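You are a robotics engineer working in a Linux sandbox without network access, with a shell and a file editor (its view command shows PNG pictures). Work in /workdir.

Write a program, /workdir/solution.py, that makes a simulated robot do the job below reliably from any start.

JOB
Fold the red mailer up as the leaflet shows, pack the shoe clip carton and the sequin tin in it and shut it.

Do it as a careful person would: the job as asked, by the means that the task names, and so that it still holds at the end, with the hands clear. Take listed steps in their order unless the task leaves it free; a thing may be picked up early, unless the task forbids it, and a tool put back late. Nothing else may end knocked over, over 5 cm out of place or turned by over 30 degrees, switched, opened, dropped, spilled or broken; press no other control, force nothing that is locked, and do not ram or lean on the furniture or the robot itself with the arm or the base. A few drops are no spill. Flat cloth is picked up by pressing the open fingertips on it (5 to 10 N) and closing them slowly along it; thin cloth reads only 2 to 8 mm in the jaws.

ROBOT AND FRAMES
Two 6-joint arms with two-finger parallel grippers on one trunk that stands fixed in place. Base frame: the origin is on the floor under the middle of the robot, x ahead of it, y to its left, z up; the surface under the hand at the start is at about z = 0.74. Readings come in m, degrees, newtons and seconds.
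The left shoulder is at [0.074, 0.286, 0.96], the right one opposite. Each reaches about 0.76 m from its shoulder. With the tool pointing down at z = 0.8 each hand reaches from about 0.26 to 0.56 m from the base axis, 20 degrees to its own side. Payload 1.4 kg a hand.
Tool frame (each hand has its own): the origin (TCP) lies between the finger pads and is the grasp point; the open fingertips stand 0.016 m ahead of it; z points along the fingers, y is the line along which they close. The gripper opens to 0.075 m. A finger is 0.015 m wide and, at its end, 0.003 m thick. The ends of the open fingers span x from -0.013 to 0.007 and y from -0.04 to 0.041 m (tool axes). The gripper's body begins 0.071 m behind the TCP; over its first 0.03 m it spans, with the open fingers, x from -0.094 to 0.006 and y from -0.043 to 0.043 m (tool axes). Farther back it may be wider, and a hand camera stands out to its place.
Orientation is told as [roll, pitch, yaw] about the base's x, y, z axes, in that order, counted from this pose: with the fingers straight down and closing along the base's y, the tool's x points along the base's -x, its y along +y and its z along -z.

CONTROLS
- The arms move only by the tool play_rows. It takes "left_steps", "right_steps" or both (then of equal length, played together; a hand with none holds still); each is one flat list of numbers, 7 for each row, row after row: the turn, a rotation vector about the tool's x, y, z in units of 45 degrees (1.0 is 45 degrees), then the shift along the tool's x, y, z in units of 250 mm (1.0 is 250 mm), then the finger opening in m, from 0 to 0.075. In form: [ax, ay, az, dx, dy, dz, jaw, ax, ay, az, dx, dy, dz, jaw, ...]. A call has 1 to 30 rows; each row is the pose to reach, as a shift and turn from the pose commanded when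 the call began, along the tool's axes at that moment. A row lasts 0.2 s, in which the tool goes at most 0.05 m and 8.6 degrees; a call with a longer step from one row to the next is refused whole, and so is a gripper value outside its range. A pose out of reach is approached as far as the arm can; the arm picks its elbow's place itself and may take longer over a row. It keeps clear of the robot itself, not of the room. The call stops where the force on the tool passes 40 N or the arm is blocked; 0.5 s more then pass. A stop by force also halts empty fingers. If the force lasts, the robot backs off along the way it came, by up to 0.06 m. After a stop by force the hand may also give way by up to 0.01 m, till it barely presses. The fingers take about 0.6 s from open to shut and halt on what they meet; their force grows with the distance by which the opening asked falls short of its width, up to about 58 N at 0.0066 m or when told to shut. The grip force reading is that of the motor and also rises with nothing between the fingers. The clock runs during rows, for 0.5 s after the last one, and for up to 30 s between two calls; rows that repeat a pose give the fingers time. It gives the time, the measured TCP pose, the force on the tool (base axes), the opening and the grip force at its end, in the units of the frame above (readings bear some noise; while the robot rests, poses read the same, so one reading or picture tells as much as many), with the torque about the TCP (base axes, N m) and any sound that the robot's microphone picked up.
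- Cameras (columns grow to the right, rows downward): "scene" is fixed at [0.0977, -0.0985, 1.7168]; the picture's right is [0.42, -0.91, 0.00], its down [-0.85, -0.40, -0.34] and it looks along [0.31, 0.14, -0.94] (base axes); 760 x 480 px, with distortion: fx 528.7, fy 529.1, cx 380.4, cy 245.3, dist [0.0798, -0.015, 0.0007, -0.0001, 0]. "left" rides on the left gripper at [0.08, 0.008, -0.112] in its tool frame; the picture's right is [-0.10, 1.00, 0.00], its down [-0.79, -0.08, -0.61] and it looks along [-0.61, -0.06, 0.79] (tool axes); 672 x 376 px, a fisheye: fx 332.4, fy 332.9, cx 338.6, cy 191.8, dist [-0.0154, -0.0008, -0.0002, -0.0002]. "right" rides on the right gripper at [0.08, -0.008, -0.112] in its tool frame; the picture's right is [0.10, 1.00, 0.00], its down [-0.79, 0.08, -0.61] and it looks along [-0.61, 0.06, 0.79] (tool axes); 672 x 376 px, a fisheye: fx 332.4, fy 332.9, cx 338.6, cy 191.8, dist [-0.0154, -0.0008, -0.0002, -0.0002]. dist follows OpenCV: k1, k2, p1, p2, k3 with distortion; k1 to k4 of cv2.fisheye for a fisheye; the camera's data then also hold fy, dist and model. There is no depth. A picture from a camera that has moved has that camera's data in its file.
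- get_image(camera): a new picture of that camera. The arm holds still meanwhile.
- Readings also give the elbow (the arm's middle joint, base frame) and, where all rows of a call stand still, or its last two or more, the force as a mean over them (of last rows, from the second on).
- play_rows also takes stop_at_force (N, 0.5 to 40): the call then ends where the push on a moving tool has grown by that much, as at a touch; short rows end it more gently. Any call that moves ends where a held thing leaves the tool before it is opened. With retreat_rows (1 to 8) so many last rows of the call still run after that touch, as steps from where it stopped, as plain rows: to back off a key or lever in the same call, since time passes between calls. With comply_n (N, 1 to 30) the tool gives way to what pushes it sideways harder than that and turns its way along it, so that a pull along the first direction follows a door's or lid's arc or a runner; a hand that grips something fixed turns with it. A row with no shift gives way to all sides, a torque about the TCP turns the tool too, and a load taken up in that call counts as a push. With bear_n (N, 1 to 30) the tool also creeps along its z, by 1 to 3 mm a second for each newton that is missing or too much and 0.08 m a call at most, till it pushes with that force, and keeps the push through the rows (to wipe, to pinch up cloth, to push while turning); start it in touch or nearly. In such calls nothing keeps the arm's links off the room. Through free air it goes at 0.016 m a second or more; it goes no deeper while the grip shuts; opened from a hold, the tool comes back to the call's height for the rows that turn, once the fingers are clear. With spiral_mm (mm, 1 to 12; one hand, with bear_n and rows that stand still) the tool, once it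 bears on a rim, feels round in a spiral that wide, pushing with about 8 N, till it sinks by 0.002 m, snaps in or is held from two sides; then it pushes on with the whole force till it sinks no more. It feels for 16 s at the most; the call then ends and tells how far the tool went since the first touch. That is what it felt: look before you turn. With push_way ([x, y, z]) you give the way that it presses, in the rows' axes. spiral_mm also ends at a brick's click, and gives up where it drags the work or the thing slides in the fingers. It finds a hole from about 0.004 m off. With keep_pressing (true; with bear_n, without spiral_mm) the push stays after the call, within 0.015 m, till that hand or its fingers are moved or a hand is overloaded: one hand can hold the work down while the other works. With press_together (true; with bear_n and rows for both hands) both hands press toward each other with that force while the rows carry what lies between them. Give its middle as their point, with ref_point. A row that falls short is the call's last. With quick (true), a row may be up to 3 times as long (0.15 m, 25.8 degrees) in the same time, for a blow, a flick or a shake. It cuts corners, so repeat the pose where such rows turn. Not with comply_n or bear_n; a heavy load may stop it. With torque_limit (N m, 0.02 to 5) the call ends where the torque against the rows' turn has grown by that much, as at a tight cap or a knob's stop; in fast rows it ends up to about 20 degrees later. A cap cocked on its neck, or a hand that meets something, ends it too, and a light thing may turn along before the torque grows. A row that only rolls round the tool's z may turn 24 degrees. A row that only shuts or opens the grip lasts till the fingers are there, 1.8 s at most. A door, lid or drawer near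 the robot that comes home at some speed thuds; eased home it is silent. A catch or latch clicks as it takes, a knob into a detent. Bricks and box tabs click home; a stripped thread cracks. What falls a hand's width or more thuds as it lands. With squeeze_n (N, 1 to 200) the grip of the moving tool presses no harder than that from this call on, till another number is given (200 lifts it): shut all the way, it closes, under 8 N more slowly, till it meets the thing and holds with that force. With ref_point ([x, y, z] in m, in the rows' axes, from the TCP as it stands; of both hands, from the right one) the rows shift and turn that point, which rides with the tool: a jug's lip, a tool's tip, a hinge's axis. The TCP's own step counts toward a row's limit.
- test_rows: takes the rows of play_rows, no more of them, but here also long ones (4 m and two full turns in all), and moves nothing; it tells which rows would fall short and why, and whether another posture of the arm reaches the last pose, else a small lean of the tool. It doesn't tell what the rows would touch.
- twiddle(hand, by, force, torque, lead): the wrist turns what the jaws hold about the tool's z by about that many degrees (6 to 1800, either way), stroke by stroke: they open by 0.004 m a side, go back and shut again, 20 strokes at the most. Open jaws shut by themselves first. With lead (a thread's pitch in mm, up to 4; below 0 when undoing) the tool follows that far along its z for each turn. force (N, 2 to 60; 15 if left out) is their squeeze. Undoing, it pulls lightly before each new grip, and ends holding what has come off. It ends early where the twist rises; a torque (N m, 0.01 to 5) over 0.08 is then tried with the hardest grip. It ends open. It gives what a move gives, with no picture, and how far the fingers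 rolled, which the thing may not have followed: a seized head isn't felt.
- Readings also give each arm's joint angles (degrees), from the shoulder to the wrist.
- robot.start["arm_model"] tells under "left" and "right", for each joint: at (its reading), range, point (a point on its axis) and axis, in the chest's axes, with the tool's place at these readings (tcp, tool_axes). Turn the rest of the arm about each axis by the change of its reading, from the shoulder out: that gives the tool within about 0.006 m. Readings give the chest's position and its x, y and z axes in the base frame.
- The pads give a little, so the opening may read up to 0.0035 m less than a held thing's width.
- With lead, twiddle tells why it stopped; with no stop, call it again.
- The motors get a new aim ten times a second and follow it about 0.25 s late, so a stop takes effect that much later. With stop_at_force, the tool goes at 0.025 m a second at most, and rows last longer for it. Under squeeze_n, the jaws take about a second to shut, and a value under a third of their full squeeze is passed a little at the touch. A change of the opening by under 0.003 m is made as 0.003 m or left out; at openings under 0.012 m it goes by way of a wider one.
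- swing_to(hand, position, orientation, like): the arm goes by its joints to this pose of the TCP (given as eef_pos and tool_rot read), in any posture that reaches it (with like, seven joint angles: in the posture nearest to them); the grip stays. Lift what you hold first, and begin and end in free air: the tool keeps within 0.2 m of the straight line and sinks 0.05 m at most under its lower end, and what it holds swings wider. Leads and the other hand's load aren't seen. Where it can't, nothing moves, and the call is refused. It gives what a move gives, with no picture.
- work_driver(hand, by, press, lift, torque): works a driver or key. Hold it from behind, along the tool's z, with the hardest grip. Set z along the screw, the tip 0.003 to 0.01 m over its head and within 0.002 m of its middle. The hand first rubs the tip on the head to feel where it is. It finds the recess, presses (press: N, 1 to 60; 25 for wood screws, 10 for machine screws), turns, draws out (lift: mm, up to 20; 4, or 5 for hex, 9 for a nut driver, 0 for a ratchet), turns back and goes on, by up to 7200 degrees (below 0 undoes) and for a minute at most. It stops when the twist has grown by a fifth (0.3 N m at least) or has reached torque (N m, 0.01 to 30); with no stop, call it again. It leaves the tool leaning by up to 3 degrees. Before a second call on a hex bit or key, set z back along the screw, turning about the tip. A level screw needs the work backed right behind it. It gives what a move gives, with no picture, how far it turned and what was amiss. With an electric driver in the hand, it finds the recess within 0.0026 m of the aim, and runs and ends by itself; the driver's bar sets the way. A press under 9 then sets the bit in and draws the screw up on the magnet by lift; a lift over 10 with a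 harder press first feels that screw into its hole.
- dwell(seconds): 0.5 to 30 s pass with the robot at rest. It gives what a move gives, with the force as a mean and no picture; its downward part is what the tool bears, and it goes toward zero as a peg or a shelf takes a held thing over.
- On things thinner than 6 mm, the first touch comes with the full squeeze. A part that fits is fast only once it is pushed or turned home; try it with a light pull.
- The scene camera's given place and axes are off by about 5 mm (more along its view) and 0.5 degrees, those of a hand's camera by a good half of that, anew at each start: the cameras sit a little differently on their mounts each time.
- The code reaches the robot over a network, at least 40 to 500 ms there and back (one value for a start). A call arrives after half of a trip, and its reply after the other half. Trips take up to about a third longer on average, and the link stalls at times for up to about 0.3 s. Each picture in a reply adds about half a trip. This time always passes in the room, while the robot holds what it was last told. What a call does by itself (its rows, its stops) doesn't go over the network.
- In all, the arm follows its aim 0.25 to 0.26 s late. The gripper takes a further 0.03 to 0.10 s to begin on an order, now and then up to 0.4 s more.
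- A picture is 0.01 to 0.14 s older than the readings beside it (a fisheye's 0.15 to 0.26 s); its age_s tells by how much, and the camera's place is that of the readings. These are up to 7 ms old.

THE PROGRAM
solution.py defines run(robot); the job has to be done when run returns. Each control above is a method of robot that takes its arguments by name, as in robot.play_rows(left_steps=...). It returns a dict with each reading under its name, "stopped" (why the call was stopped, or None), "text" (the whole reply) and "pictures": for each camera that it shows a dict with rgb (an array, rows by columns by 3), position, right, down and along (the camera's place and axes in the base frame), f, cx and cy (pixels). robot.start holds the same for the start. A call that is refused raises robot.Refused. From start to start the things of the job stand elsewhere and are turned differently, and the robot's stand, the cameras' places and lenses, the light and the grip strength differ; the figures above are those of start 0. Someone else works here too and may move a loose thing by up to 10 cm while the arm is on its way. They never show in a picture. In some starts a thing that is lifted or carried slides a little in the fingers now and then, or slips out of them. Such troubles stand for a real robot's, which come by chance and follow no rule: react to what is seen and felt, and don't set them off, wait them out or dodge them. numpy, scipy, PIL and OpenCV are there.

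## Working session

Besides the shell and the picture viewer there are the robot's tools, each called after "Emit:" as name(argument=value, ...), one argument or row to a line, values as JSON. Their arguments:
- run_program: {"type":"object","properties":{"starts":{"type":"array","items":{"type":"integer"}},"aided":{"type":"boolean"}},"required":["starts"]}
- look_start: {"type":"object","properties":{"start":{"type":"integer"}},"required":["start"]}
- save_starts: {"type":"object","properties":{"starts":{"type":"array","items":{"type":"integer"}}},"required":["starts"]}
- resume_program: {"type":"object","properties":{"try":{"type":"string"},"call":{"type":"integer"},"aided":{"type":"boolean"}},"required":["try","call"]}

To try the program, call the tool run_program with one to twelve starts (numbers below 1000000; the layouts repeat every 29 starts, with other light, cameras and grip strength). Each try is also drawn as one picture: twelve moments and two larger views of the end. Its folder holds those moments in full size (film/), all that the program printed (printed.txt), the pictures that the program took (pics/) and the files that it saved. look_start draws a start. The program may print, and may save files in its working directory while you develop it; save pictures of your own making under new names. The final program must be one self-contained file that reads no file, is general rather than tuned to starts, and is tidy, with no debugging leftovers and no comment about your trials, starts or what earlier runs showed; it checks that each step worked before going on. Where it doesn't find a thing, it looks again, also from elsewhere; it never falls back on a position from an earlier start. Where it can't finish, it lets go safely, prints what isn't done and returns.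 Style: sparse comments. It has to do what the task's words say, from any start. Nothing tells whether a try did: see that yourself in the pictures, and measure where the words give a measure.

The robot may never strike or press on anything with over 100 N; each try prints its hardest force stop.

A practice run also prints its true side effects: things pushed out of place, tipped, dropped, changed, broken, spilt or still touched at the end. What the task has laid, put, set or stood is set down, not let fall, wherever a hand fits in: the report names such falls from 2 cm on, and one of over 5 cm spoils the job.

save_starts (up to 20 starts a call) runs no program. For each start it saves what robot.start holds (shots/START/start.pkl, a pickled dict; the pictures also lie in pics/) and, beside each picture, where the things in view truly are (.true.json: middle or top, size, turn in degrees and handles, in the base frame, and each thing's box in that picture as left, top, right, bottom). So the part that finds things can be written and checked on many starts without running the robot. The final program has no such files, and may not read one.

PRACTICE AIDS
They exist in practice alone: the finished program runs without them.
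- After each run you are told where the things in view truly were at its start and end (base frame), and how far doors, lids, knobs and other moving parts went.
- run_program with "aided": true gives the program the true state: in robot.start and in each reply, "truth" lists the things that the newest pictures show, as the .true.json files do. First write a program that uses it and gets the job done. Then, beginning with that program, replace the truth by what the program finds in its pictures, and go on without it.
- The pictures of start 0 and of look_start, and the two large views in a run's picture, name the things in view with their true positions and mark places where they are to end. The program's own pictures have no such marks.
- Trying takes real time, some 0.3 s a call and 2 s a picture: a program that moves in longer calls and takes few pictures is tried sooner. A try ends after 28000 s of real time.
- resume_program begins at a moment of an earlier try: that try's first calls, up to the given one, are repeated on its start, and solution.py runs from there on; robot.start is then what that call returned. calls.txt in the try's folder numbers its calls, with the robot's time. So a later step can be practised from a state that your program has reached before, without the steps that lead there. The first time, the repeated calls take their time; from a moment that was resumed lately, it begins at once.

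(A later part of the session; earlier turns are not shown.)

```bash
cd /workdir; for s in 12 0 26 7 16; do echo "=== $s"; cut -c1-190 runs/080_start$s/log.txt | tail -n +1 | grep -v "^#.* drag" | tail -45; done | head -230
```

```text
=== 12
== #0 t0 laying the blank out
#3 survey l[-60 240 200]e[-1 -2 -1] r[-60 240 200]e[-1 0 -1] |  box[479 -153 -23 0] 
#7 calibrate l[-93 172 120]e[3 -4 13] r[4 69 120]e[-2 0 0] |  
#19 calibrated [([ 0.4, -0.5,  0.1, -1.4,  1.6,  2.4]), ([ 0.7,  0.3,  0.2,  0.5,  2. , -0.4])]  off[1.3 2.  0.3]  |  
#22 find spot l carton 0.00 [234 -518 255] err[-248 -13 33]
#23 find spot r carton 0.75 [486 -508 222] err[4 -3 0]
#26 take spot r carton 0.82 [478 -506 222] err[-4 -1 0]
#37 set_down spot r carton 0.79 [406 -430 38] err[0 0 -2]
#40 find spot l tin 0.83 [448 176 0] err[2 1 0]
#41 find spot r tin 0.70 [448 176 0] err[2 1 0]
#43 take spot l tin 0.69 [386 150 0] err[0 0 0]
#45 take spot l tin 0.77 [388 150 0] err[2 0 0]
#52 take l[-201 244 28]e[0 -1 1] w41.2 |  stopped in row 3 (left hand): the held thing left the tool; the commanded pose is now the measured one
#52 DEMAND take: a move was cut short 0, 0.0, 0.0], [0.0, 1.0, 0.0], [0.0, 0.0, 1.0]]
stopped in row 3 (left hand): the held thing left the tool; the commanded pose is now the measured one
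Backing off: a move was cut short.
#57 set_down spot l tin 0.00 [542 403 0] err[153 250 0]
#57 DEMAND set_down: the tin is not where it was set down 
FAILED the tin is not where it was set down
== #57 t97 end [479 -153 -23] [0 0 0 0 0 0 0 0 0 0 0 0 0 0 0 0]
=== 0
== #0 t0 laying the blank out
#3 survey l[-60 240 200]e[0 1 0] r[-60 240 200]e[0 0 1] |  box[334 -85 10 0] 
#19 calibrated [([ 0.1, -0.1,  0.5,  0. ,  0.2,  1.6]), ([ 0.2, -0.3, -0.2, -2.8,  0.9,  2.1])]  off[ 4.1 -2.8 -0.4]  |  
#22 find spot l carton 0.67 [346 -350 165] err[2 1 0]
#23 find spot r carton 0.68 [362 -360 165] err[18 -9 0]
#25 take spot r carton 0.57 [352 -358 165] err[8 -7 0]
#36 set_down spot r carton 0.60 [408 -383 218] err[4 -1 -2]
#39 find spot l tin 0.72 [378 190 0] err[8 -5 0]
#40 find spot r tin 0.69 [374 194 0] err[4 -1 0]
#42 take spot l tin 0.86 [376 188 0] err[6 -7 0]
#52 set_down spot l tin 0.86 [406 383 0] err[6 -8 0]
#57 inspect see0.97 t1  off[ 3.  -3.1 -0.3]  |  
#74 inspect see0.96 t1  off[ 5.3  0.7 -0.5]  |  
#87 calibrated [([ 0.3,  0.8, -0.4, -0.2, -0. ,  2.1]), ([ 0.3, -0.6, -0.4, -2.7,  1. ,  2.4])]  off[ 4.8  1.  -0.5]  |  
== #89 t132 raising the front and back walls
#92 prise see0.85 t0  off[ 3.4  1.  -0.6]  |  
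#96 prise l[-78 40 7]e[-4 0 2] w55.9 | fr10 
#97 prise l[-80 40 10]e[-2 0 2] w55.9 | fr16 
#98 prise l[-75 40 20]e[-1 1 3] w55.2 | fr38 
#100 prise l[-67 40 52]e[-1 -1 -3] | fr16 
#105 inspect see0.97 t1  off[ 4.9  0.4 -0.4]  |  
#109 lift_front see0.80 t0  off[ 3.5 -0.6 -0.2]  |  
#112 lift_front r[-79 45 27]e[-2 1 0] | fr22 
#113 lift_front r[-72 45 38]e[-2 1 0] | fr36 
#114 lift_front r[-60 45 51]e[-9 1 -6] | fr43 
#115 lift_front r[-44 47 57]e[-4 -1 0] | fr67 
#116 lift_front r[-30 54 56]e[4 -8 5] | fr97 
#117 lift_front r[-15 54 53]e[13 -3 10] | fr122 
#118 lift_front r[-60 45 51]e[4 1 2] | fr48 
#125 inspect see0.96 t1  off[ 4.6  0.6 -0.2]  |  
#129 lift_front see0.96 t0  off[ 2.3  0.9 -0. ]  |  
#132 lift_front r[-44 47 57]e[20 0 12] | fr99 
#133 lift_front r[-30 54 56]e[21 -2 17] | fr113 
#134 lift_front r[-15 54 53]e[35 3 24] | fr60 
#135 lift_front r[-60 45 51]e[2 0 1] | fr47 
#142 inspect see0.96 t1  off[ 4.9  0.7 -0.2]  |  
#146 lift_front see0.96 t0  off[ 1.8  2.3 -0.1]  |  
#149 lift_front r[-44 47 57]e[23 0 15] | fr102 
#150 lift_front r[-30 54 56]e[35 1 28] | fr63 
#151 lift_front r[-15 54 53]e[34 3 23] | fr60 
#152 lift_front r[-60 45 51]e[3 1 1] | fr48 
#159 inspect see0.96 t1  off[ 5.4  0.6 -0.2]  |  
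#159 DEMAND repeat: it did not work in 3 tries 
FAILED it did not work in 3 tries
== #159 t271 end [384 -9 18] [48 0 0 0 0 0 0 0 0 0 0 0 0 0 0 0]
=== 26
== #90 t159 raising the front and back walls
#93 prise see0.85 t0  off[-2.3  1.9 -0.4]  |  
#99 prise l[-81 37 4]e[0 2 -4] w62.5 |  box[395 -8 20 0] stopped in row 2 (left hand): the force on the tool passed its limit at 40 N (the readings are from after the stop); the commanded
#99 DEMAND prise: a move was cut short n row 2 (left hand): the force on the tool passed its limit at 40 N (the readings are from after the stop); the commanded pose is now the measured one
Backing off: a move was cut short.
#100 withdraw l[-83 38 53]e[0 0 -2] |  box[398 -7 20 0] 
#107 inspect see0.96 t1  off[-0.8  2.2 -0.7]  |  
#110 prise see0.87 t0  off[-1.7  2.5 -0.7]  |  
#114 prise l[-81 40 4]e[0 2 -4] w61.8 |  box[396 -8 20 0] stopped in row 3 (left hand): the force on the tool passed its limit at 40 N (the readings are from after the stop); the commanded
#114 DEMAND prise: a move was cut short n row 3 (left hand): the force on the tool passed its limit at 40 N (the readings are from after the stop); the commanded pose is now the measured one
Backing off: a move was cut short.
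#115 withdraw l[-83 41 53]e[0 1 -4] |  box[401 -6 19 0] 
#122 inspect see0.95 t1  off[-0.5  2.  -0.1]  |  
#125 prise see0.88 t0  off[-1.8  2.5  0. ]  |  
#132 prise l[-79 40 6]e[-3 -4 1] w53.6 | fr10 
#133 prise l[-80 40 10]e[-2 -3 1] w53.6 | fr16 
#134 prise l[-75 40 19]e[0 -2 1] w53.6 | fr38 
#136 prise l[-67 40 52]e[1 0 -2] | fr17 
#141 inspect see0.98 t1  off[-0.9  1.6 -0.1]  |  
#145 lift_front see0.79 t1  off[-1.1  2.4 -0.3]  |  
#148 lift_front r[-79 45 27]e[-2 2 -2] | fr21 
#149 lift_front r[-72 45 38]e[3 1 2] | fr41 
#150 lift_front r[-60 45 51]e[6 0 2] | fr60 
#151 lift_front r[-44 47 57]e[-2 -1 -1] | fr68 
#152 lift_front r[-30 54 56]e[6 -6 6] | fr100 
#153 lift_front r[-15 54 53]e[40 4 30] | fr60 box[403 -6 20 0] 
#154 lift_front r[-60 45 51]e[4 0 1] | fr46 
#160 inspect see0.97 t1  off[-0.8  1.7 -0.5]  |  
#164 lift_front see0.96 t0  off[-1.2  1.9 -0.6]  |  
#169 lift_front r[-60 45 51]e[10 0 6] | fr65 
#170 lift_front r[-44 47 57]e[15 -1 10] | fr94 
#171 lift_front r[-30 54 56]e[29 3 22] | fr79 
#172 lift_front r[-15 54 53]e[41 5 30] | fr57 
#173 lift_front r[-60 45 51]e[2 0 1] | fr46 
#179 inspect see0.96 t1  off[-0.9  1.8 -0.5]  |  
#183 lift_front see0.95 t0  off[-1.4  2.  -0.7]  |  
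#188 lift_front r[-60 45 51]e[8 0 6] | fr64 
#189 lift_front r[-44 47 57]e[14 1 8] | fr92 
#190 lift_front r[-30 54 56]e[29 2 20] | fr84 
#191 lift_front r[-15 54 53]e[43 7 30] | fr58 
#192 lift_front r[-60 45 51]e[3 1 1] | fr47 
#198 inspect see0.96 t1  off[-0.7  2.4 -0.4]  |  
#198 DEMAND repeat: it did not work in 3 tries 
FAILED it did not work in 3 tries
== #198 t381 end [403 -7 20] [47 0 0 0 0 0 0 0 0 0 0 0 0 0 0 0]
=== 7
#23 find spot r carton 0.76 [510 -284 230] err[5 -2 -1]
#25 take spot r carton 0.70 [510 -282 230] err[5 0 -1]
#36 set_down spot r carton 0.52 [412 -385 222] err[5 -1 2]
#39 find spot l tin 0.84 [482 312 0] err[6 -1 0]
#40 find spot r tin 0.56 [476 300 0] err[0 -13 0]
#42 take spot l tin 0.80 [482 310 0] err[6 -3 0]
#52 set_down spot l tin 0.81 [410 387 0] err[5 -1 0]
#57 inspect see0.95 t1  off[4.3 0.  0.3]  |  
#72 inspect see0.98 t1  off[ 3.7 -3.5  0.5]  |  
#86 inspect see0.95 t1  off[ 2.6 -4.5 -0.4]  |  
#99 calibrated [([ 0.3,  0.6, -1. ,  0.9,  0.6,  3.6]), ([ 0.2,  0.6, -1.3,  0.4,  0.6,  0.7])]  off[ 2.4 -4.4 -0.5]  |  
== #101 t170 raising the front and back walls
#104 prise see0.87 t0  off[ 1.5 -4.3 -0.4]  |  
#109 prise l[-78 40 2]e[-3 -1 1] w57.3 | fr2 
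#110 prise l[-80 40 6]e[-2 -1 1] w55.8 | fr10 
#111 prise l[-80 40 10]e[-1 0 1] w55.8 | fr16 
#112 prise l[-75 40 20]e[-1 1 2] w54.6 | fr38 
#114 prise l[-67 40 52]e[-1 0 -4] | fr17 
#119 inspect see0.98 t1  off[ 3.1 -4.7 -0.4]  |  
#123 lift_front see0.82 t0  off[ 2.5 -3.8 -0.5]  |  
#126 lift_front r[-79 45 27]e[-3 2 -2] | fr19 
#127 lift_front r[-72 45 38]e[0 1 1] | fr37 
#128 lift_front r[-60 45 51]e[2 -1 0] | fr55 
#129 lift_front r[-44 47 57]e[-2 -3 0] | fr68 
#130 lift_front r[-30 54 56]e[5 -5 8] | fr97 
#131 lift_front r[-15 54 53]e[20 0 15] | fr124 
#132 lift_front r[-60 45 51]e[3 0 1] | fr46 
#139 inspect see0.97 t1  off[ 2.7 -4.8 -0.1]  |  
#143 lift_front see0.98 t0  off[ 1.8 -3.7 -0.2]  |  
#146 lift_front r[-60 45 51]e[9 0 5] | fr64 
#147 lift_front r[-44 47 57]e[16 -1 10] | fr94 
#148 lift_front r[-30 54 56]e[32 1 25] | fr73 
#149 lift_front r[-15 54 53]e[45 5 33] | fr59 
#150 lift_front r[-60 45 51]e[2 1 1] | fr46 
#156 inspect see0.97 t1  off[ 2.9 -4.8 -0.1]  |  
#160 lift_front see0.99 t0  off[ 2.  -2.9 -0.2]  |  
#162 lift_front r[-60 45 51]e[9 0 6] | fr65 
#163 lift_front r[-44 47 57]e[15 -1 11] | fr93 
#164 lift_front r[-30 54 56]e[14 -5 13] | fr108 
#165 lift_front r[-15 54 53]e[33 5 21] | fr60 
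#166 lift_front r[-60 45 51]e[3 1 1] | fr47 
#172 inspect see0.97 t1  off[ 3.  -4.9 -0. ]  |  
#172 DEMAND repeat: it did not work in 3 tries 
FAILED it did not work in 3 tries
== #172 t318 end [393 7 16] [47 0 0 0 0 0 0 0 0 0 0 0 0 0 0 0]
=== 16
#22 find spot l carton 0.55 [428 -326 158] err[-6 3 0]
#23 find spot r carton 0.66 [434 -332 158] err[0 -3 0]
#25 take spot r carton 0.74 [438 -336 158] err[4 -7 0]
#37 set_down spot r carton 0.68 [408 -387 218] err[3 3 -2]
#40 find spot l tin 0.85 [466 334 0] err[2 -1 0]
#41 find spot r tin 0.59 [466 330 0] err[2 -5 0]
#43 take spot l tin 0.81 [468 332 0] err[4 -3 0]
#55 set_down spot l tin 0.84 [406 385 0] err[2 -2 0]
#60 inspect see0.95 t1  off[ 0.3 -0.7 -0.4]  |  
#76 inspect see0.96 t1  off[ 1.8 -3.3 -0.4]  |  
#89 calibrated [([ 0.1,  0.4, -0.1,  3.1, -0.9,  2.9]), ([-0.1,  0. ,  0.9,  4.7,  1.5, -3.1])]  off[ 1.7 -3.1 -0.4]  |  
== #91 t139 raising the front and back walls
#94 prise see0.82 t0  off[ 0.6 -3.  -0.3]  |  
#100 prise l[-78 40 2]e[-7 -3 1] w56.1 |  box[387 11 21 0] 
#101 prise l[-80 40 6]e[-4 -2 1] w55.4 | fr9 
#102 prise l[-80 40 10]e[-4 -2 1] w55.4 | fr16 
#103 prise l[-75 40 19]e[-2 -1 1] w55.1 | fr37 
#105 prise l[-67 40 52]e[0 -3 -1] | fr16 
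#110 inspect see0.98 t1  off[ 2.3 -3.4 -0.1]  |  
#114 lift_front see0.76 t1  off[ 0.9 -2.5 -0.3]  |  
#119 lift_front r[-79 45 27]e[-1 2 -1] | fr23 
#120 lift_front r[-72 45 38]e[5 1 0] | fr42 
#121 lift_front r[-60 45 51]e[9 1 2] | fr63 
#122 lift_front r[-44 47 57]e[-1 0 -2] | fr70 
#123 lift_front r[-30 54 56]e[15 1 12] | fr109 
#124 lift_front r[-15 54 53]e[39 5 28] | fr54 
#125 lift_front r[-60 45 51]e[4 1 0] | fr45 
#131 inspect see0.94 t1  off[ 2.  -3.8 -0.7]  |  
#135 lift_front see0.96 t0  off[ 0.9 -3.4 -0.8]  |  
#137 lift_front r[-60 45 51]e[7 0 7] | fr64 
#138 lift_front r[-44 47 57]e[13 -1 8] | fr92 
#139 lift_front r[-30 54 56]e[19 0 15] | fr113 
#140 lift_front r[-15 54 53]e[43 6 31] | fr56 
#141 lift_front r[-60 45 51]e[3 0 -1] | fr45 
#147 inspect see0.93 t1  off[ 2.  -4.  -0.6]  |  
#151 lift_front see0.95 t0  off[ 1.2 -3.7 -0.8]  |  
#156 lift_front r[-60 45 51]e[10 -2 7] | fr67 
#157 lift_front r[-44 47 57]e[15 0 12] | fr94 
#158 lift_front r[-30 54 56]e[22 1 20] | fr96 
#159 lift_front r[-15 54 53]e[34 6 23] | fr56 
#160 lift_front r[-60 45 51]e[4 1 0] | fr47 
#166 inspect see0.94 t1  off[ 2.1 -4.1 -0.6]  |  
#166 DEMAND repeat: it did not work in 3 tries 
FAILED it did not work in 3 tries
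== #166 t286 end [388 11 22] [47 0 0 0 0 0 0 0 0 0 0 0 0 0 0 0]
```

```bash
cd /workdir && for s in 21; do echo "=== $s"; cut -c1-170 runs/080_start$s/log.txt | sed -n '/raising the/,$p'; done | head -330
```

```text
=== 21
== #109 t157 raising the front and back walls
#112 prise see0.80 t0  off[-5.4 -6.6  0.6]  |  
#116 prise l[-78 40 7]e[-3 1 0] w56.3 | fr12 
#117 prise l[-79 40 10]e[-1 1 0] w56.0 | fr18 
#118 prise l[-75 40 20]e[0 2 1] w54.9 | fr40 
#120 prise l[-67 40 52]e[0 -2 -2] | fr18 
#125 inspect see0.97 t1  off[-5.  -5.5  0.5]  |  
#129 lift_front see0.80 t1  off[-5.4 -6.   0.5]  |  
#134 lift_front r[-72 45 38]e[-2 -1 -1] | fr34 
#135 lift_front r[-60 45 51]e[0 0 3] | fr54 
#136 lift_front r[-44 47 57]e[6 -3 7] | fr81 
#137 lift_front r[-30 54 56]e[6 -9 9] | fr98 
#138 lift_front r[-15 54 53]e[6 -9 8] | fr116 
#139 lift_front r[-60 45 51]e[-1 1 -2] | fr58 
#146 inspect see0.94 t1  off[-4.6 -5.5  0.5]  |  
#149 prise see0.89 t0  off[-5.2 -5.2  0.4]  |  
#154 prise l[172 100 10]e[-6 2 -8] |  stops so far: 1 stopped in row 7 (left hand): the arm was blocked (hand on something outside); the commanded pose is now the measu
#154 DEMAND prise: a move was cut short , 0.0, 1.0]]
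stops so far: 1
stopped in row 7 (left hand): the arm was blocked (hand on something outside); the commanded pose is now the measured one
Backing off: a move was cut short.
#155 withdraw l[142 104 48]e[-3 0 -5] |  box[398 7 15 0] stops so far: 1
#158 park l[66 254 135]e[1 1 0] w16.1 |  stops so far: 1stops so far: 1stops so far: 1
#159 park r[-75 257 135]e[0 -1 0] |  stops so far: 1
#162 inspect see0.96 t1  off[-3.7 -4.7  0.6]  |  
#163 prise l[169 103 49]e[-4 1 -5] |  stops so far: 1
#164 prise l[170 102 35]e[-3 1 -3] |  stops so far: 1
#165 prise see0.90 t0  off[-4.5 -3.4  0.2]  |  
#166 prise l[170 102 12]e[-2 1 0] |  stops so far: 1
#167 prise l[170 102 12]e[1 -2 0] |  stops so far: 1
#168 prise l[170 102 12]e[2 -1 0] |  stops so far: 1
#169 prise l[170 102 12]e[2 -2 0] |  stops so far: 1
#170 prise l[171 100 10]e[-4 4 -8] |  stops so far: 2 stopped in row 7 (left hand): the arm was blocked (hand on something outside); the commanded pose is now the measu
#170 DEMAND prise: a move was cut short , 0.0, 1.0]]
stops so far: 2
stopped in row 7 (left hand): the arm was blocked (hand on something outside); the commanded pose is now the measured one
Backing off: a move was cut short.
#171 withdraw l[142 106 48]e[-3 2 -5] |  stops so far: 2
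#174 park l[65 253 135]e[0 0 1] w16.1 |  stops so far: 2stops so far: 2stops so far: 2
#175 park r[-73 258 135]e[1 1 0] |  stops so far: 2
#178 inspect see0.94 t1  off[-4.2 -5.   0.8]  |  
#179 prise l[169 103 49]e[-5 -2 -3] |  stops so far: 2
#180 prise l[170 102 35]e[-1 -1 -2] |  stops so far: 2
#181 prise see0.89 t0  off[-5.3 -3.8  0.4]  |  
#182 prise l[170 102 12]e[-1 -1 0] |  stops so far: 2
#183 prise l[170 102 12]e[-2 -1 0] |  stops so far: 2
#184 prise l[170 102 12]e[1 -1 2] |  stops so far: 2
#185 prise l[170 102 12]e[0 -1 1] |  stops so far: 2
#186 prise l[170 102 5]e[-5 1 -4] |  stops so far: 2
#187 prise l[170 99 5]e[-4 3 -3] w48.3 | lw2 box[398 9 15 0] stops so far: 2
#188 prise l[170 101 9]e[-5 1 -3] w46.9 | lw11 stops so far: 2
#189 prise l[170 101 12]e[-4 -1 -1] w45.5 | lw18 stops so far: 2
#190 prise l[170 97 20]e[-2 -3 -1] w45.5 | lw38 stops so far: 2
#191 wait |  stops so far: 2
#192 prise l[162 90 50]e[2 -2 0] | lw17 stops so far: 2
#193 park l[67 253 135]e[1 0 -1] |  stops so far: 2
#194 park r[-74 258 135]e[-2 -1 -1] |  stops so far: 2
#197 inspect see0.96 t1  off[-4.2 -5.4  1. ]  |  
#198 hold r[-4 45 25]e[-2 -2 -2] |  stops so far: 2
#199 hold r[-3 45 3]e[1 1 4] |  stops so far: 2
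#200 lift_back l[152 135 63]e[-2 0 -2] |  stops so far: 2
#201 lift_back l[153 135 43]e[-2 0 0] |  stops so far: 2
#202 lift_back l[153 135 43]e[1 0 0] |  stops so far: 2
#203 lift_back l[153 135 43]e[0 0 -1] |  stops so far: 2
#204 lift_back l[153 135 43]e[0 0 -1] |  stops so far: 2
#205 lift_back l[169 79 38]e[1 1 0] |  stops so far: 2
#206 lift_back l[152 61 63]e[6 7 2] | ba12 lid5 lw23 stops so far: 2
#207 lift_back l[119 46 88]e[13 9 -2] | ba28 lid8 stops so far: 2
#208 lift_back l[87 51 102]e[7 1 0] | ba50 lw20 stops so far: 2
#209 lift_back l[52 57 108]e[-2 0 0] | ba79 lid1 tu-3 stops so far: 2
#210 wait |  stops so far: 2
#211 lift_back l[105 138 116]e[3 0 2] | ba38 stops so far: 2
#212 lift_back r[-3 45 23]e[-1 -1 2] |  stops so far: 2
#213 park l[68 252 135]e[0 -1 0] w25.9 |  stops so far: 2
#214 park r[-77 257 135]e[1 1 1] |  stops so far: 2
#217 inspect see0.93 t1  off[-3.8 -5.   0.5]  |  
#218 drag l[0 118 48]e[-1 -2 1] |  stops so far: 2
#219 drag r[0 118 48]e[-2 0 -1] |  stops so far: 2
#221 drag see0.94 t0  off[-3.6 -5.3  0.7]  |  
#222 drag l[0 118 3]e[-1 1 0] r[0 118 3]e[1 0 2] |  stops so far: 2
#223 drag l[32 111 3]e[-16 5 0] r[6 124 3]e[1 -2 2] | ba37 box[409 7 13 0] stops so far: 2
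#224 drag l[63 102 3]e[-4 4 1] r[12 128 3]e[6 1 2] |  box[434 5 6 0] stops so far: 2
#225 drag l[63 102 3]e[3 2 1] r[12 128 3]e[7 2 2] |  box[438 5 5 0] stops so far: 2
#226 drag l[63 102 3]e[6 1 1] r[12 128 3]e[8 2 2] |  box[440 5 4 0] stops so far: 2
#227 drag l[63 102 43]e[5 1 1] r[12 128 43]e[0 2 3] |  stops so far: 2
#228 park l[-30 267 135]e[0 1 1] |  stops so far: 2
#229 park r[-57 262 135]e[1 1 1] |  stops so far: 2
#232 inspect see0.94 t1  off[-4.2 -4.8  1. ]  |  
#233 bend r[-76 154 58]e[3 2 0] |  stops so far: 2
#234 bend r[-66 111 25]e[-2 -2 0] |  stops so far: 2
#235 bend r[-66 111 25]e[0 0 -1] |  stops so far: 2
#236 bend r[-66 111 25]e[3 -1 3] w2.1 | ba34 rfe12 box[438 5 5 0] stops so far: 2
#237 wait |  stops so far: 2
#238 bend r[-61 110 28]e[-2 1 0] w2.1 |  stops so far: 2
#239 bend r[-48 111 29]e[-1 1 0] w2.1 | fr100 rfe-3 stops so far: 2
#240 bend r[-33 108 25]e[4 0 8] w2.4 | fr142 lfe-9 rfe-22 box[445 6 3 4] stops so far: 2
#241 wait | fr145 lfe-20 box[445 6 3 2] stops so far: 2
#242 bend r[-51 111 29]e[4 1 -1] w2.1 | fr89 lfe-7 rfe0 box[444 5 4 0] stops so far: 2
#243 release r[-51 147 56]e[4 -1 -1] | fr83 rfe-6 stops so far: 2
#244 park r[-68 260 135]e[-1 -1 -1] |  stops so far: 2
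#245 park l[-22 268 135]e[-1 0 -1] |  stops so far: 2
#248 inspect see0.92 t1  off[-3.8 -5.1  0.8]  |  
#249 grip_front r[-57 38 80]e[1 3 -2] |  stops so far: 2
#250 grip_front r[-56 38 46]e[0 1 -1] |  stops so far: 2
#251 grip_front r[-56 38 46]e[0 0 0] |  stops so far: 2
#252 grip_front r[-56 38 46]e[-2 -1 -1] w9.1 |  stops so far: 2
#253 wait |  stops so far: 2
#254 wait |  stops so far: 2
#255 carry r[-56 38 47]e[1 1 -1] w2.8 |  box[427 4 10 0] stops so far: 2
#256 carry r[-56 38 46]e[1 1 0] w2.8 |  stops so far: 2
#257 release r[-59 74 72]e[0 -1 -2] |  stops so far: 2
#258 park r[-81 254 135]e[1 -2 1] |  stops so far: 2
#259 park l[20 266 135]e[1 0 2] |  stops so far: 2
#262 inspect see0.91 t1  off[-3.6 -5.   0.7]  |  
#263 bend l[92 152 49]e[0 1 -3] | tu-1 stops so far: 2
#264 bend l[75 111 17]e[0 3 2] |  stops so far: 2
#265 bend l[75 111 17]e[2 1 2] |  stops so far: 2
#266 bend l[75 111 17]e[2 1 2] |  stops so far: 2
#267 bend l[75 111 17]e[2 1 1] |  stops so far: 2
#268 bend l[75 111 17]e[-7 -5 5] w2.1 | lbe22 box[426 2 10 3] stops so far: 2
#269 wait |  stops so far: 2
#270 bend l[69 109 26]e[0 -3 -3] w2.1 | lbe24 box[424 3 8 1] stops so far: 2
#271 bend l[48 111 29]e[-7 0 -5] w2.1 | ba98 lid-2 lbe-1 lw4 box[416 4 9 0] stops so far: 2
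#272 bend l[35 109 25]e[-8 0 -4] w2.1 | ba140 lbe-18 lw-10 box[414 3 9 0] stops so far: 2
#273 wait |  stops so far: 2
#274 bend l[54 111 29]e[-9 1 -5] w2.1 | ba80 lbe2 lw0 box[416 2 10 0] stops so far: 2
#275 release l[56 147 56]e[2 0 -1] | ba78 lbe-2 stops so far: 2
#276 park l[18 267 135]e[0 1 -2] |  stops so far: 2
#277 park r[-80 253 135]e[-3 -2 -1] |  stops so far: 2
#280 inspect see0.96 t2  off[-4.  -4.8  0.8]  |  
== #280 t463 turning the ears in
#281 grip_front r[-58 38 80]e[-1 2 -1] |  stops so far: 2
#282 grip_front r[-57 38 46]e[-1 0 -1] |  stops so far: 2
#283 grip_front r[-57 38 46]e[-1 1 -2] |  stops so far: 2
#284 grip_front r[-57 38 46]e[0 1 0] |  stops so far: 2
#285 grip_front r[-57 38 46]e[1 0 2] w10.1 |  stops so far: 2
#286 wait |  box[419 3 10 0] stops so far: 2
#287 wait |  stops so far: 2
#288 carry r[-57 38 47]e[0 0 1] w2.8 | ba76 box[438 5 0 0] stops so far: 2
#289 carry r[-57 38 46]e[2 -1 3] w2.8 |  stops so far: 2
#290 park l[-42 265 135]e[0 1 -1] |  stops so far: 2
#291 ears see0.95 t1  off[-4.7 -4.4  0.7]  |  
#292 ear l[76 149 29]e[-1 2 -4] |  stops so far: 2
#293 ear l[76 119 11]e[-1 2 -1] |  stops so far: 2
#294 ear l[44 119 21]e[-5 -4 1] | lbe37 stops so far: 2
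#295 ear l[31 113 24]e[-3 -2 -1] | fr86 ba88 lbe54 box[439 6 -1 4] stops so far: 2
#296 ear l[23 90 29]e[-3 -4 1] | fr82 ba78 lbe96 box[439 5 -1 0] stops so far: 2
#297 ear l[26 71 30]e[1 -1 2] | ba70 lbe120 stops so far: 2
#298 ear l[36 58 26]e[2 -1 1] | ba66 lbe141 stops so far: 2
#299 wait |  stops so far: 2
#300 ear l[14 135 40]e[3 -1 3] | lbe79 stops so far: 2
#301 park l[-46 265 135]e[1 -1 0] |  stops so far: 2
#302 ears see0.95 t0  off[-4.9 -5.2  0.4]  |  
#303 ear l[-78 142 40]e[-1 2 -2] |  stops so far: 2
#304 ear l[-73 118 15]e[-3 1 -1] |  stops so far: 2
#305 ear l[-41 119 19]e[4 -3 0] | lfe28 box[442 5 -3 0] stops so far: 2
#306 ear l[-26 109 22]e[7 -1 2] | lfe59 stops so far: 2
#307 ear l[-18 90 25]e[7 -1 5] | lfe89 stops so far: 2
#308 ear l[-21 72 25]e[1 0 1] | lfe120 stops so far: 2
#309 ear l[-31 59 23]e[-3 0 -1] | lfe156 stops so far: 2
#310 wait |  stops so far: 2
#311 ear l[-19 134 37]e[3 1 1] | lfe88 stops so far: 2
#312 park l[-47 264 135]e[0 0 -1] |  stops so far: 2
#313 release r[-62 76 72]e[6 -2 2] |  stops so far: 2
#314 park l[-47 264 135]e[-1 0 0] |  stops so far: 2
#315 park r[-42 266 135]e[4 -1 1] |  stops so far: 2
#318 inspect see0.93 t2  off[-4.5 -4.9  0.3]  |  
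#319 grip_front l[-58 38 80]e[2 0 -2] |  stops so far: 2
#320 grip_front l[-57 38 46]e[0 1 0] |  stops so far: 2
#321 grip_front l[-57 38 46]e[-1 0 0] w13.6 |  stops so far: 2
#322 wait |  stops so far: 2
#323 wait |  stops so far: 2
#324 carry l[-57 38 47]e[-1 -1 0] w2.8 |  box[437 6 0 1] stops so far: 2
#325 carry l[-57 38 46]e[0 0 0] w2.8 |  stops so far: 2
#326 park r[-42 265 135]e[4 -1 1] |  stops so far: 2
#327 ears see0.92 t0  off[-5.  -5.6  0.5]  |  
#328 ear r[79 149 24]e[-4 1 -1] |  stops so far: 2
#329 ear r[79 119 6]e[0 0 2] |  stops so far: 2
#330 ear r[48 119 21]e[-4 -3 2] | fr84 ba80 rbe29 stops so far: 2
#331 ear r[35 113 27]e[-1 -1 0] | fr86 ba90 rbe46 box[436 6 0 3] stops so far: 2
#332 ear r[27 90 34]e[4 0 1] | fr83 ba81 rbe89 box[437 7 0 0] stops so far: 2
#333 ear r[31 71 33]e[-4 -3 -1] | ba70 rbe122 stops so far: 2
#334 ear r[40 58 28]e[0 0 1] | ba65 rbe143 stops so far: 2
#335 wait |  stops so far: 2
#336 ear r[18 135 44]e[5 -1 3] | rbe80 stops so far: 2
#337 park r[-44 266 135]e[1 -1 0] |  stops so far: 2
#338 ears see0.91 t0  off[-3.8 -5.2  0.4]  |  
#339 ear r[-78 142 40]e[0 0 -1] |  stops so far: 2
#340 ear r[-72 118 15]e[-3 1 -1] |  stops so far: 2
#341 ear r[-42 119 19]e[4 -4 2] | rfe29 box[441 8 1 0] stops so far: 2
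#342 ear r[-26 109 22]e[5 -2 5] | rfe60 stops so far: 2
#343 ear r[-19 90 25]e[5 -1 2] | rfe89 stops so far: 2
#344 ear r[-21 72 25]e[3 -1 1] | rfe121 stops so far: 2
#345 ear r[-31 59 24]e[-1 1 -1] | rfe154 stops so far: 2
#346 wait | rfe156 stops so far: 2
#347 ear r[-19 134 37]e[6 0 3] | rfe87 stops so far: 2
#348 park r[-45 266 135]e[-1 -1 -1] |  stops so far: 2
#349 release l[-61 73 72]e[4 0 3] |  stops so far: 2
#350 park r[-45 266 135]e[-1 0 1] |  stops so far: 2
#351 park l[-41 264 135]e[3 -2 1] |  stops so far: 2
#354 inspect see0.97 t2  off[-4.  -4.8  1. ]  |  
== #354 t618 folding the side walls
#355 prise l[-28 180 49]e[0 1 3] |  stops so far: 2
#356 prise l[-28 180 33]e[-3 1 1] |  stops so far: 2
#357 prise see0.97 t0  off[-4.3 -6.   1.4]  |  
#358 prise l[-28 180 10]e[0 1 0] |  stops so far: 2
#359 prise l[-28 180 3]e[-5 2 -2] |  stops so far: 2
#360 prise l[-28 177 3]e[-2 5 -1] w63.3 | lt2 box[441 11 0 0] stops so far: 2
#361 prise l[-28 178 9]e[-2 5 -1] w59.2 | li10 stops so far: 2
#362 prise l[-28 178 12]e[-2 3 -1] | lt4 li15 stops so far: 2
#363 prise l[-28 174 23]e[-2 2 -2] | lfe100 li37 stops so far: 2
#364 wait |  stops so far: 2
#365 prise l[-33 165 55]e[6 0 3] | lfe88 lt0 li17 box[441 4 2 0] stops so far: 2
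#366 park l[-40 264 135]e[1 2 -1] w20.6 |  stops so far: 2
#367 park r[-53 266 135]e[0 1 1] |  stops so far: 2
#370 inspect see0.95 t1  off[-4.6 -4.8  0.9]  |  
#371 hold r[-7 34 25]e[-1 0 0] |  stops so far: 2
#372 hold r[-6 34 3]e[0 0 3] |  stops so far: 2
#373 raise_side l[-17 213 48]e[0 2 -2] |  stops so far: 2
#374 raise_side l[-18 213 31]e[2 1 0] |  stops so far: 2
#375 raise_side l[-18 213 31]e[-1 0 -2] |  stops so far: 2
#376 raise_side l[-18 213 31]e[0 0 0] |  stops so far: 2
#377 raise_side l[-18 183 27]e[-1 0 1] |  stops so far: 2
#378 raise_side l[-18 170 66]e[1 -1 1] | lo14 lt6 li25 stops so far: 2
#379 raise_side l[-18 142 98]e[1 -2 3] | lo37 lt8 li29 stops so far: 2
#380 raise_side l[-18 102 117]e[-2 -1 -2] | lo60 stops so far: 2
#381 raise_side l[-18 66 120]e[-3 0 0] | lbe85 lo80 stops so far: 2
#382 raise_side l[-18 196 90]e[2 1 -1] | lbe79 lo37 lt1 li19 stops so far: 2
#383 raise_side r[-6 34 33]e[3 -2 1] |  stops so far: 2
#384 park l[-33 268 135]e[2 0 2] |  stops so far: 2
#385 park r[-59 262 135]e[2 0 -1] |  stops so far: 2
#388 inspect see0.94 t1  off[-4.6 -4.9  0.9]  |  
#389 steady r[27 90 85]e[-5 0 -1] |  stops so far: 2
#390 steady r[40 90 42]e[-4 0 -3] |  stops so far: 2
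#391 steady r[40 90 42]e[-1 -2 -1] w2.1 | rbe89 box[443 2 2 0] stops so far: 2
#392 wait |  stops so far: 2
#393 steady r[40 85 42]e[0 2 0] w2.1 |  stops so far: 2
#394 roll_side l[-14 197 39]e[-2 1 0] |  stops so far: 2
#395 roll_side l[-13 152 68]e[-1 -1 1] | lo56 stops so far: 2
#396 roll_side l[-12 127 76]e[-2 -1 0] | lo69 li20 rbe91 box[441 1 2 0] stops so far: 2
#397 roll_side l[-12 97 77]e[-1 1 -1] | lbe87 lo85 lt4 li22 stops so far: 2
#398 roll_side l[-12 78 74]e[-2 2 -3] | lfe106 lbe96 lo93 lt13 li35 box[440 0 4 0] stops so far: 2
#399 roll_side l[-13 73 68]e[-1 2 -3] | fr81 lfe109 lt32 li39 stops so far: 2
#400 roll_side l[-15 69 59]e[-1 3 -1] | lfe107 lbe98 lt52 li45 stops so far: 2
#401 roll_side l[-17 70 49]e[-3 0 -5] | lfe89 lbe90 lo88 lt69 li56 stops so far: 2
#402 roll_side r[25 85 34]e[-1 2 -2] w2.1 | ba89 lo86 li62 stops so far: 2
#403 roll_side l[-17 74 36]e[-5 -2 -5] | lo88 lt80 li68 stops so far: 2
#404 roll_side l[-18 82 25]e[-5 -5 -1] | li88 stops so far: 2
#405 pinch_side l[-12 81 22]e[-3 -4 1] | lt74 li80 rbe88 box[445 3 0 0] stops so far: 2
#406 pinch_side l[-12 81 22]e[-2 4 1] w8.8 | lo90 lt70 li110 stops so far: 2
#407 wait |  stops so far: 2
#408 pinch_side l[-12 83 14]e[-6 3 3] w8.8 |  stops so far: 2
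#409 pinch_side l[-37 83 71]e[2 0 1] | lfe87 lbe87 lo61 lt45 li65 rbe90 box[441 1 2 0] stops so far: 2
#410 park l[-33 268 135]e[2 0 0] |  stops so far: 2
#412 lock_side see0.84 t1  off[-3.5 -4.3  0.3] lbe+5 lo-11 lt+30 li+30 rbe-10 WRONG |  
#413 release r[-4 83 69]e[5 -1 4] | ba78 li63 rbe80 stops so far: 2
#414 park l[-36 270 135]e[0 0 0] |  stops so far: 2
#415 park r[-58 260 135]e[5 0 1] | lbe79 lo50 lt43 stops so far: 2
#418 inspect see0.92 t2  off[-3.5 -4.5  0.2] lbe+11 lt+22 li+22 WRONG |  
#419 steady r[8 90 77]e[-2 0 -2] |  stops so far: 2
#420 steady r[31 90 39]e[-2 1 -1] |  stops so far: 2
#421 steady r[31 90 39]e[2 -1 0] w2.1 | rbe89 box[444 -1 1 0] stops so far: 2
#422 wait |  stops so far: 2
#423 steady r[31 85 39]e[2 3 1] w2.1 |  stops so far: 2
#424 stand_side l[-35 132 85]e[-1 2 1] |  stops so far: 2
#425 stand_side l[-24 102 60]e[-3 2 -2] |  stops so far: 2
#426 stand_side l[-23 81 67]e[-1 -3 1] | lbe83 lo68 stops so far: 2
#427 stand_side l[-22 63 71]e[-3 -5 3] | lfe91 lbe91 lo90 rbe91 box[442 -2 2 1] stops so far: 2
#428 stand_side l[-19 69 64]e[-2 -6 3] | ba80 stops so far: 2
#429 roll_side l[-17 70 49]e[-5 -2 1] | ba78 lfe88 lbe100 lo85 lt34 li84 stops so far: 2
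#430 roll_side r[25 85 34]e[2 3 0] w2.1 | ba89 lbe89 lo83 lt41 li88 stops so far: 2
#431 roll_side l[-17 74 36]e[-6 2 -9] | fr83 lo88 lt61 li96 stops so far: 2
#432 roll_side l[-18 82 25]e[-7 -1 -8] | lt70 li105 stops so far: 2
#433 pinch_side l[-12 81 22]e[-5 0 -2] | lt64 li94 rbe85 box[449 2 -3 0] stops so far: 2
#434 pinch_side l[-12 81 22]e[-5 6 -3] w9.1 | lo90 lt69 li111 stops so far: 2
#435 wait |  stops so far: 2
#436 pinch_side l[-12 83 14]e[-8 3 2] w9.1 | lfe90 stops so far: 2
#437 pinch_side l[-37 83 71]e[4 -1 2] | lfe87 lbe86 lo58 lt44 li66 rbe88 box[445 -1 -1 0] stops so far: 2
#438 park l[-37 270 135]e[1 -1 0] |  stops so far: 2
#440 lock_side see0.95 t1  off[-4.  -4.6  0.7] lbe+5 lo-6 li-5 rbe-7 |  
#441 release r[-4 83 69]e[4 -3 4] | ba78 rbe80 stops so far: 2
#442 park l[-52 270 135]e[-1 -1 -1] |  stops so far: 2
#443 park r[-49 260 135]e[3 -1 2] | lbe79 lo50 stops so far: 2
#446 inspect see0.92 t2  off[-3.8 -4.5  0.6] lbe+11 lt+22 li+23 WRONG |  
#447 steady r[8 90 77]e[-3 1 -2] |  stops so far: 2
#448 steady r[31 90 38]e[-2 0 -2] |  stops so far: 2
#449 steady r[31 90 38]e[3 0 0] w2.1 | rbe89 box[448 -5 -2 0] stops so far: 2
#450 wait |  stops so far: 2
#451 steady r[31 85 39]e[2 3 2] w2.1 |  stops so far: 2
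#452 stand_side l[-35 132 85]e[-1 0 -1] |  stops so far: 2
#453 stand_side l[-25 102 60]e[-2 1 -4] |  stops so far: 2
#454 stand_side l[-23 81 67]e[-1 -4 0] | lbe83 lo66 stops so far: 2
#455 stand_side l[-22 63 71]e[-3 -6 4] | ba81 lfe89 lbe89 lo90 rbe91 box[446 -6 -1 3] stops so far: 2
#456 stand_side l[-19 69 64]e[-1 -8 6] |  stops so far: 2
#457 roll_side l[-17 70 49]e[-6 -4 2] | ba79 lbe102 lo84 lt34 li83 box[444 -7 0 0] stops so far: 2
#458 roll_side r[25 85 34]e[2 4 0] w2.1 | ba89 lbe89 lt43 stops so far: 2
#459 roll_side l[-17 74 36]e[-7 2 -9] | lo88 lt62 li97 stops so far: 2
#460 roll_side l[-18 82 25]e[-9 -3 -8] | lt70 li106 box[445 -5 -1 0] stops so far: 2
#461 pinch_side l[-12 81 22]e[-7 1 -2] | lt65 li97 rbe86 box[452 -1 -5 0] stops so far: 2
#462 pinch_side l[-12 81 22]e[-4 6 -1] w9.1 | lo90 lt69 li111 stops so far: 2
#463 wait |  stops so far: 2
#464 pinch_side l[-12 83 14]e[-8 3 1] w9.1 |  stops so far: 2
#465 pinch_side l[-37 83 71]e[4 -1 3] | lfe87 lbe86 lo53 lt43 li66 box[450 -3 -4 0] stops so far: 2
#466 park l[-53 270 135]e[3 -1 0] |  stops so far: 2
#468 lock_side see0.97 t1  off[-3.3 -4.   0.6] lbe+4 rbe-7 |  
#469 release r[-4 84 69]e[4 -4 3] | ba78 rbe80 stops so far: 2
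#470 park l[-72 268 135]e[-1 0 -2] |  stops so far: 2
#471 park r[-40 261 135]e[3 -1 -1] | lbe79 lo50 stops so far: 2
#474 inspect see0.96 t2  off[-3.4 -4.3  0.5] lbe+10 WRONG |  
#475 steady r[9 90 77]e[-4 1 -2] |  stops so far: 2
#476 steady r[31 90 39]e[-4 0 -3] |  stops so far: 2
#477 steady r[31 90 39]e[0 1 -2] w2.1 | rbe89 box[452 -7 -5 0] stops so far: 2
#478 wait |  stops so far: 2
#479 steady r[31 85 39]e[0 5 0] w2.1 |  stops so far: 2
#480 stand_side l[-35 132 85]e[-1 -1 0] |  stops so far: 2
#481 stand_side l[-25 102 60]e[-2 1 -1] |  stops so far: 2
#482 stand_side l[-23 81 67]e[0 -4 2] | lbe83 lo67 stops so far: 2
#483 stand_side l[-22 63 71]e[-2 -7 3] | lfe90 lbe90 lo90 rbe91 box[449 -8 -4 2] stops so far: 2
#484 stand_side l[-19 69 64]e[-3 -9 3] |  box[448 -10 -3 2] stops so far: 2
#485 roll_side l[-17 70 49]e[-8 -4 2] | lfe88 lbe100 lo84 lt33 li85 box[448 -10 -3 0] stops so far: 2
#486 roll_side r[25 85 34]e[-1 5 -1] w2.1 | ba89 lbe89 lt42 li87 stops so far: 2
#487 roll_side l[-17 74 36]e[-9 3 -10] | lo88 lt63 li98 stops so far: 2
#488 roll_side l[-18 82 25]e[-10 -2 -9] | lt70 li107 box[448 -8 -4 0] stops so far: 2
#489 pinch_side l[-12 81 22]e[-4 -2 1] | lt61 li94 rbe85 box[457 -4 -9 0] stops so far: 2
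#490 pinch_side l[-12 81 22]e[-3 5 0] w9.5 | lfe90 lo90 lt70 li110 stops so far: 2
#491 wait |  stops so far: 2
#492 pinch_side l[-12 83 14]e[-7 4 1] w9.1 |  stops so far: 2
#493 pinch_side l[-37 83 71]e[4 1 1] | lfe87 lbe86 lo58 lt44 li67 rbe88 box[453 -6 -7 0] stops so far: 2
#494 park l[-72 268 135]e[4 0 -2] |  stops so far: 2
```

```bash
cd /workdir && grep -l -i "click" runs/*/printed.txt runs/*/log.txt 2>/dev/null; grep -n "PANELS" -A32 src/b_vis.py | sed -n 1,75p
```

```text
runs/064_start9/printed.txt
runs/065_start9/printed.txt
runs/078_start0/log.txt
runs/078_start12/log.txt
runs/078_start16/log.txt
runs/078_start19/log.txt
runs/078_start21/log.txt
runs/078_start3/log.txt
runs/078_start7/log.txt
58:PANELS = make_panels()
59:CREASES = list(PANELS)[1:]
60-
61-
62-def unfold(place, angles):
63-    """The pose (R, t) of every panel, for the base's place (x, y, yaw) and the creases' angles."""
64-    poses = {'base': (rot(Z, place[2]), np.array([place[0], place[1], TABLE + CARD / 2]))}
65-    for name, angle in zip(CREASES, angles):
66:        panel = PANELS[name]
67-        R, t = poses[panel.parent]
68-        turned = R @ rot(panel.axis, angle)
69-        poses[name] = turned, t + (R - turned) @ panel.pivot
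70-    return poses
71-
72-
73-def hand_hulls(p, R, jaw, side):
74-    """Convex parts of a hand, as corner points."""
75-    def block(xs, ys, zs):
76-        return [(x, y, z) for x in xs for y in ys for z in zs]
77-
78-    parts = [block((-94, 6), (-43, 43), (-75, -96)), block((-73, -15), (-29, 29), (-96, -200)),
79-             block((64, 98), (8 * side - 16, 8 * side + 16), (-122, -156)) + block((0,), (-10, 10), (-125, -145))]
80-    for s in (-1, 1):
81-        y = s * jaw / 2
82-        parts.append(block((-5, 6), (y, y + 3 * s), (0,)) + block((-50, 6), (y, y + 11 * s), (-40,))
83-                     + block((-80, 6), (y, y + 22 * s), (-65, -75)))
84-    return [p + np.array(part) @ R.T for part in parts]
85-
86-
87-class View:
88-    APEX = np.array([[6.0, -39.6, -0.2], [6.0, 39.6, -0.2]])
89-
90-    def __init__(self, picture, arm=None):
91-        self.data, self.arm, self.rgb = picture, arm, picture['rgb']
92-        if arm:
93-            self.q, self.width = arm.q - PLAY * arm.lead, arm.width
94-        self.given = np.array(picture['position']) * 1e3, Rotation.from_matrix(
95-            np.array([picture['right'], picture['down'], picture['along']]).T).as_matrix()
96-        image = self.rgb.astype(np.float32) + 6
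97-        self.redness = np.clip(3 * (0.72 - image[..., 1] / image[..., 0]), 0, 1)
98-        self.colour = np.log(image)
--
174:        contours = [PANELS[name].contour @ R.T + t for name, (R, t) in poses.items()]
175-        pixels = (8 * self.project(np.concatenate(contours))).astype(np.int32)
176-        mask = np.zeros(self.light.shape, np.uint8)
177-        for polygon in np.split(pixels, np.cumsum([len(c) for c in contours])[:-1]):
178-            cv2.fillPoly(mask, [polygon], 1, shift=3)
179-        return cv2.mean(self.evidence, mask)[0] * cv2.countNonZero(mask) * self.grain ** 2
180-
181-    def support(self, poses, names):
182-        """How many millimetres of these panels' edges are found, less some for those that are not."""
183-        _, uv, n, _, clear = self.edges(poses, names)
184-        found = self.contrast(uv, n, clear, np.arange(-2.5, 3)).max(1, initial=0)
185-        return 4 * ((np.minimum(2 * found, 1) - 0.4) * np.where(clear, 1, 0.4)).sum()
186-
187-    def spot(self, name, centre, span, floor=0.0):
188-        """The best match (score, x, y, yaw) for the carton or the tin within span of a place."""
189-        steps = np.arange(-span - 80, span + 81, 2.0)
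190-        x, y = np.meshgrid(centre[0] + steps, centre[1] + steps, indexing='ij')
191-        uv = self.project(np.dstack([x, y, 0 * x + TABLE + floor + (9 if name == 'tin' else 14)])).astype(np.float32)
192-        r, g, b = np.moveaxis(cv2.remap(self.colour, uv, None, cv2.INTER_LINEAR), -1, 0)
193-        seen = (cv2.remap(self.covered, uv, None, cv2.INTER_LINEAR, borderValue=1) == 0) & (np.maximum(r, b) > 3.4)
194-        wood = seen & (r - b > 0.2) & (r - g < 0.45)
195-        if wood.sum() < 300:
196-            return 0, *centre[:2], 0
197-        warm, gold = r - b - np.median((r - b)[wood]), g - b - np.median((g - b)[wood])
198-        pale, blue, yellow = (np.clip(f, 0, 1).astype(np.float32) * seen
199-                              for f in (-warm / 0.2 - 0.3, -warm / 0.3 - 2, gold / 0.25 - 1))
200-        u, v = np.mgrid[-76:77:2, -76:77:2]
201-
202-        def mean(image, region):
203-            return cv2.matchTemplate(image, (region / region.sum()).astype(np.float32), cv2.TM_CCORR)
204-
205-        def match(yaw):
206-            a, c = np.tensordot(rot(Z, -yaw)[:2, :2], [u, v], 1)
```

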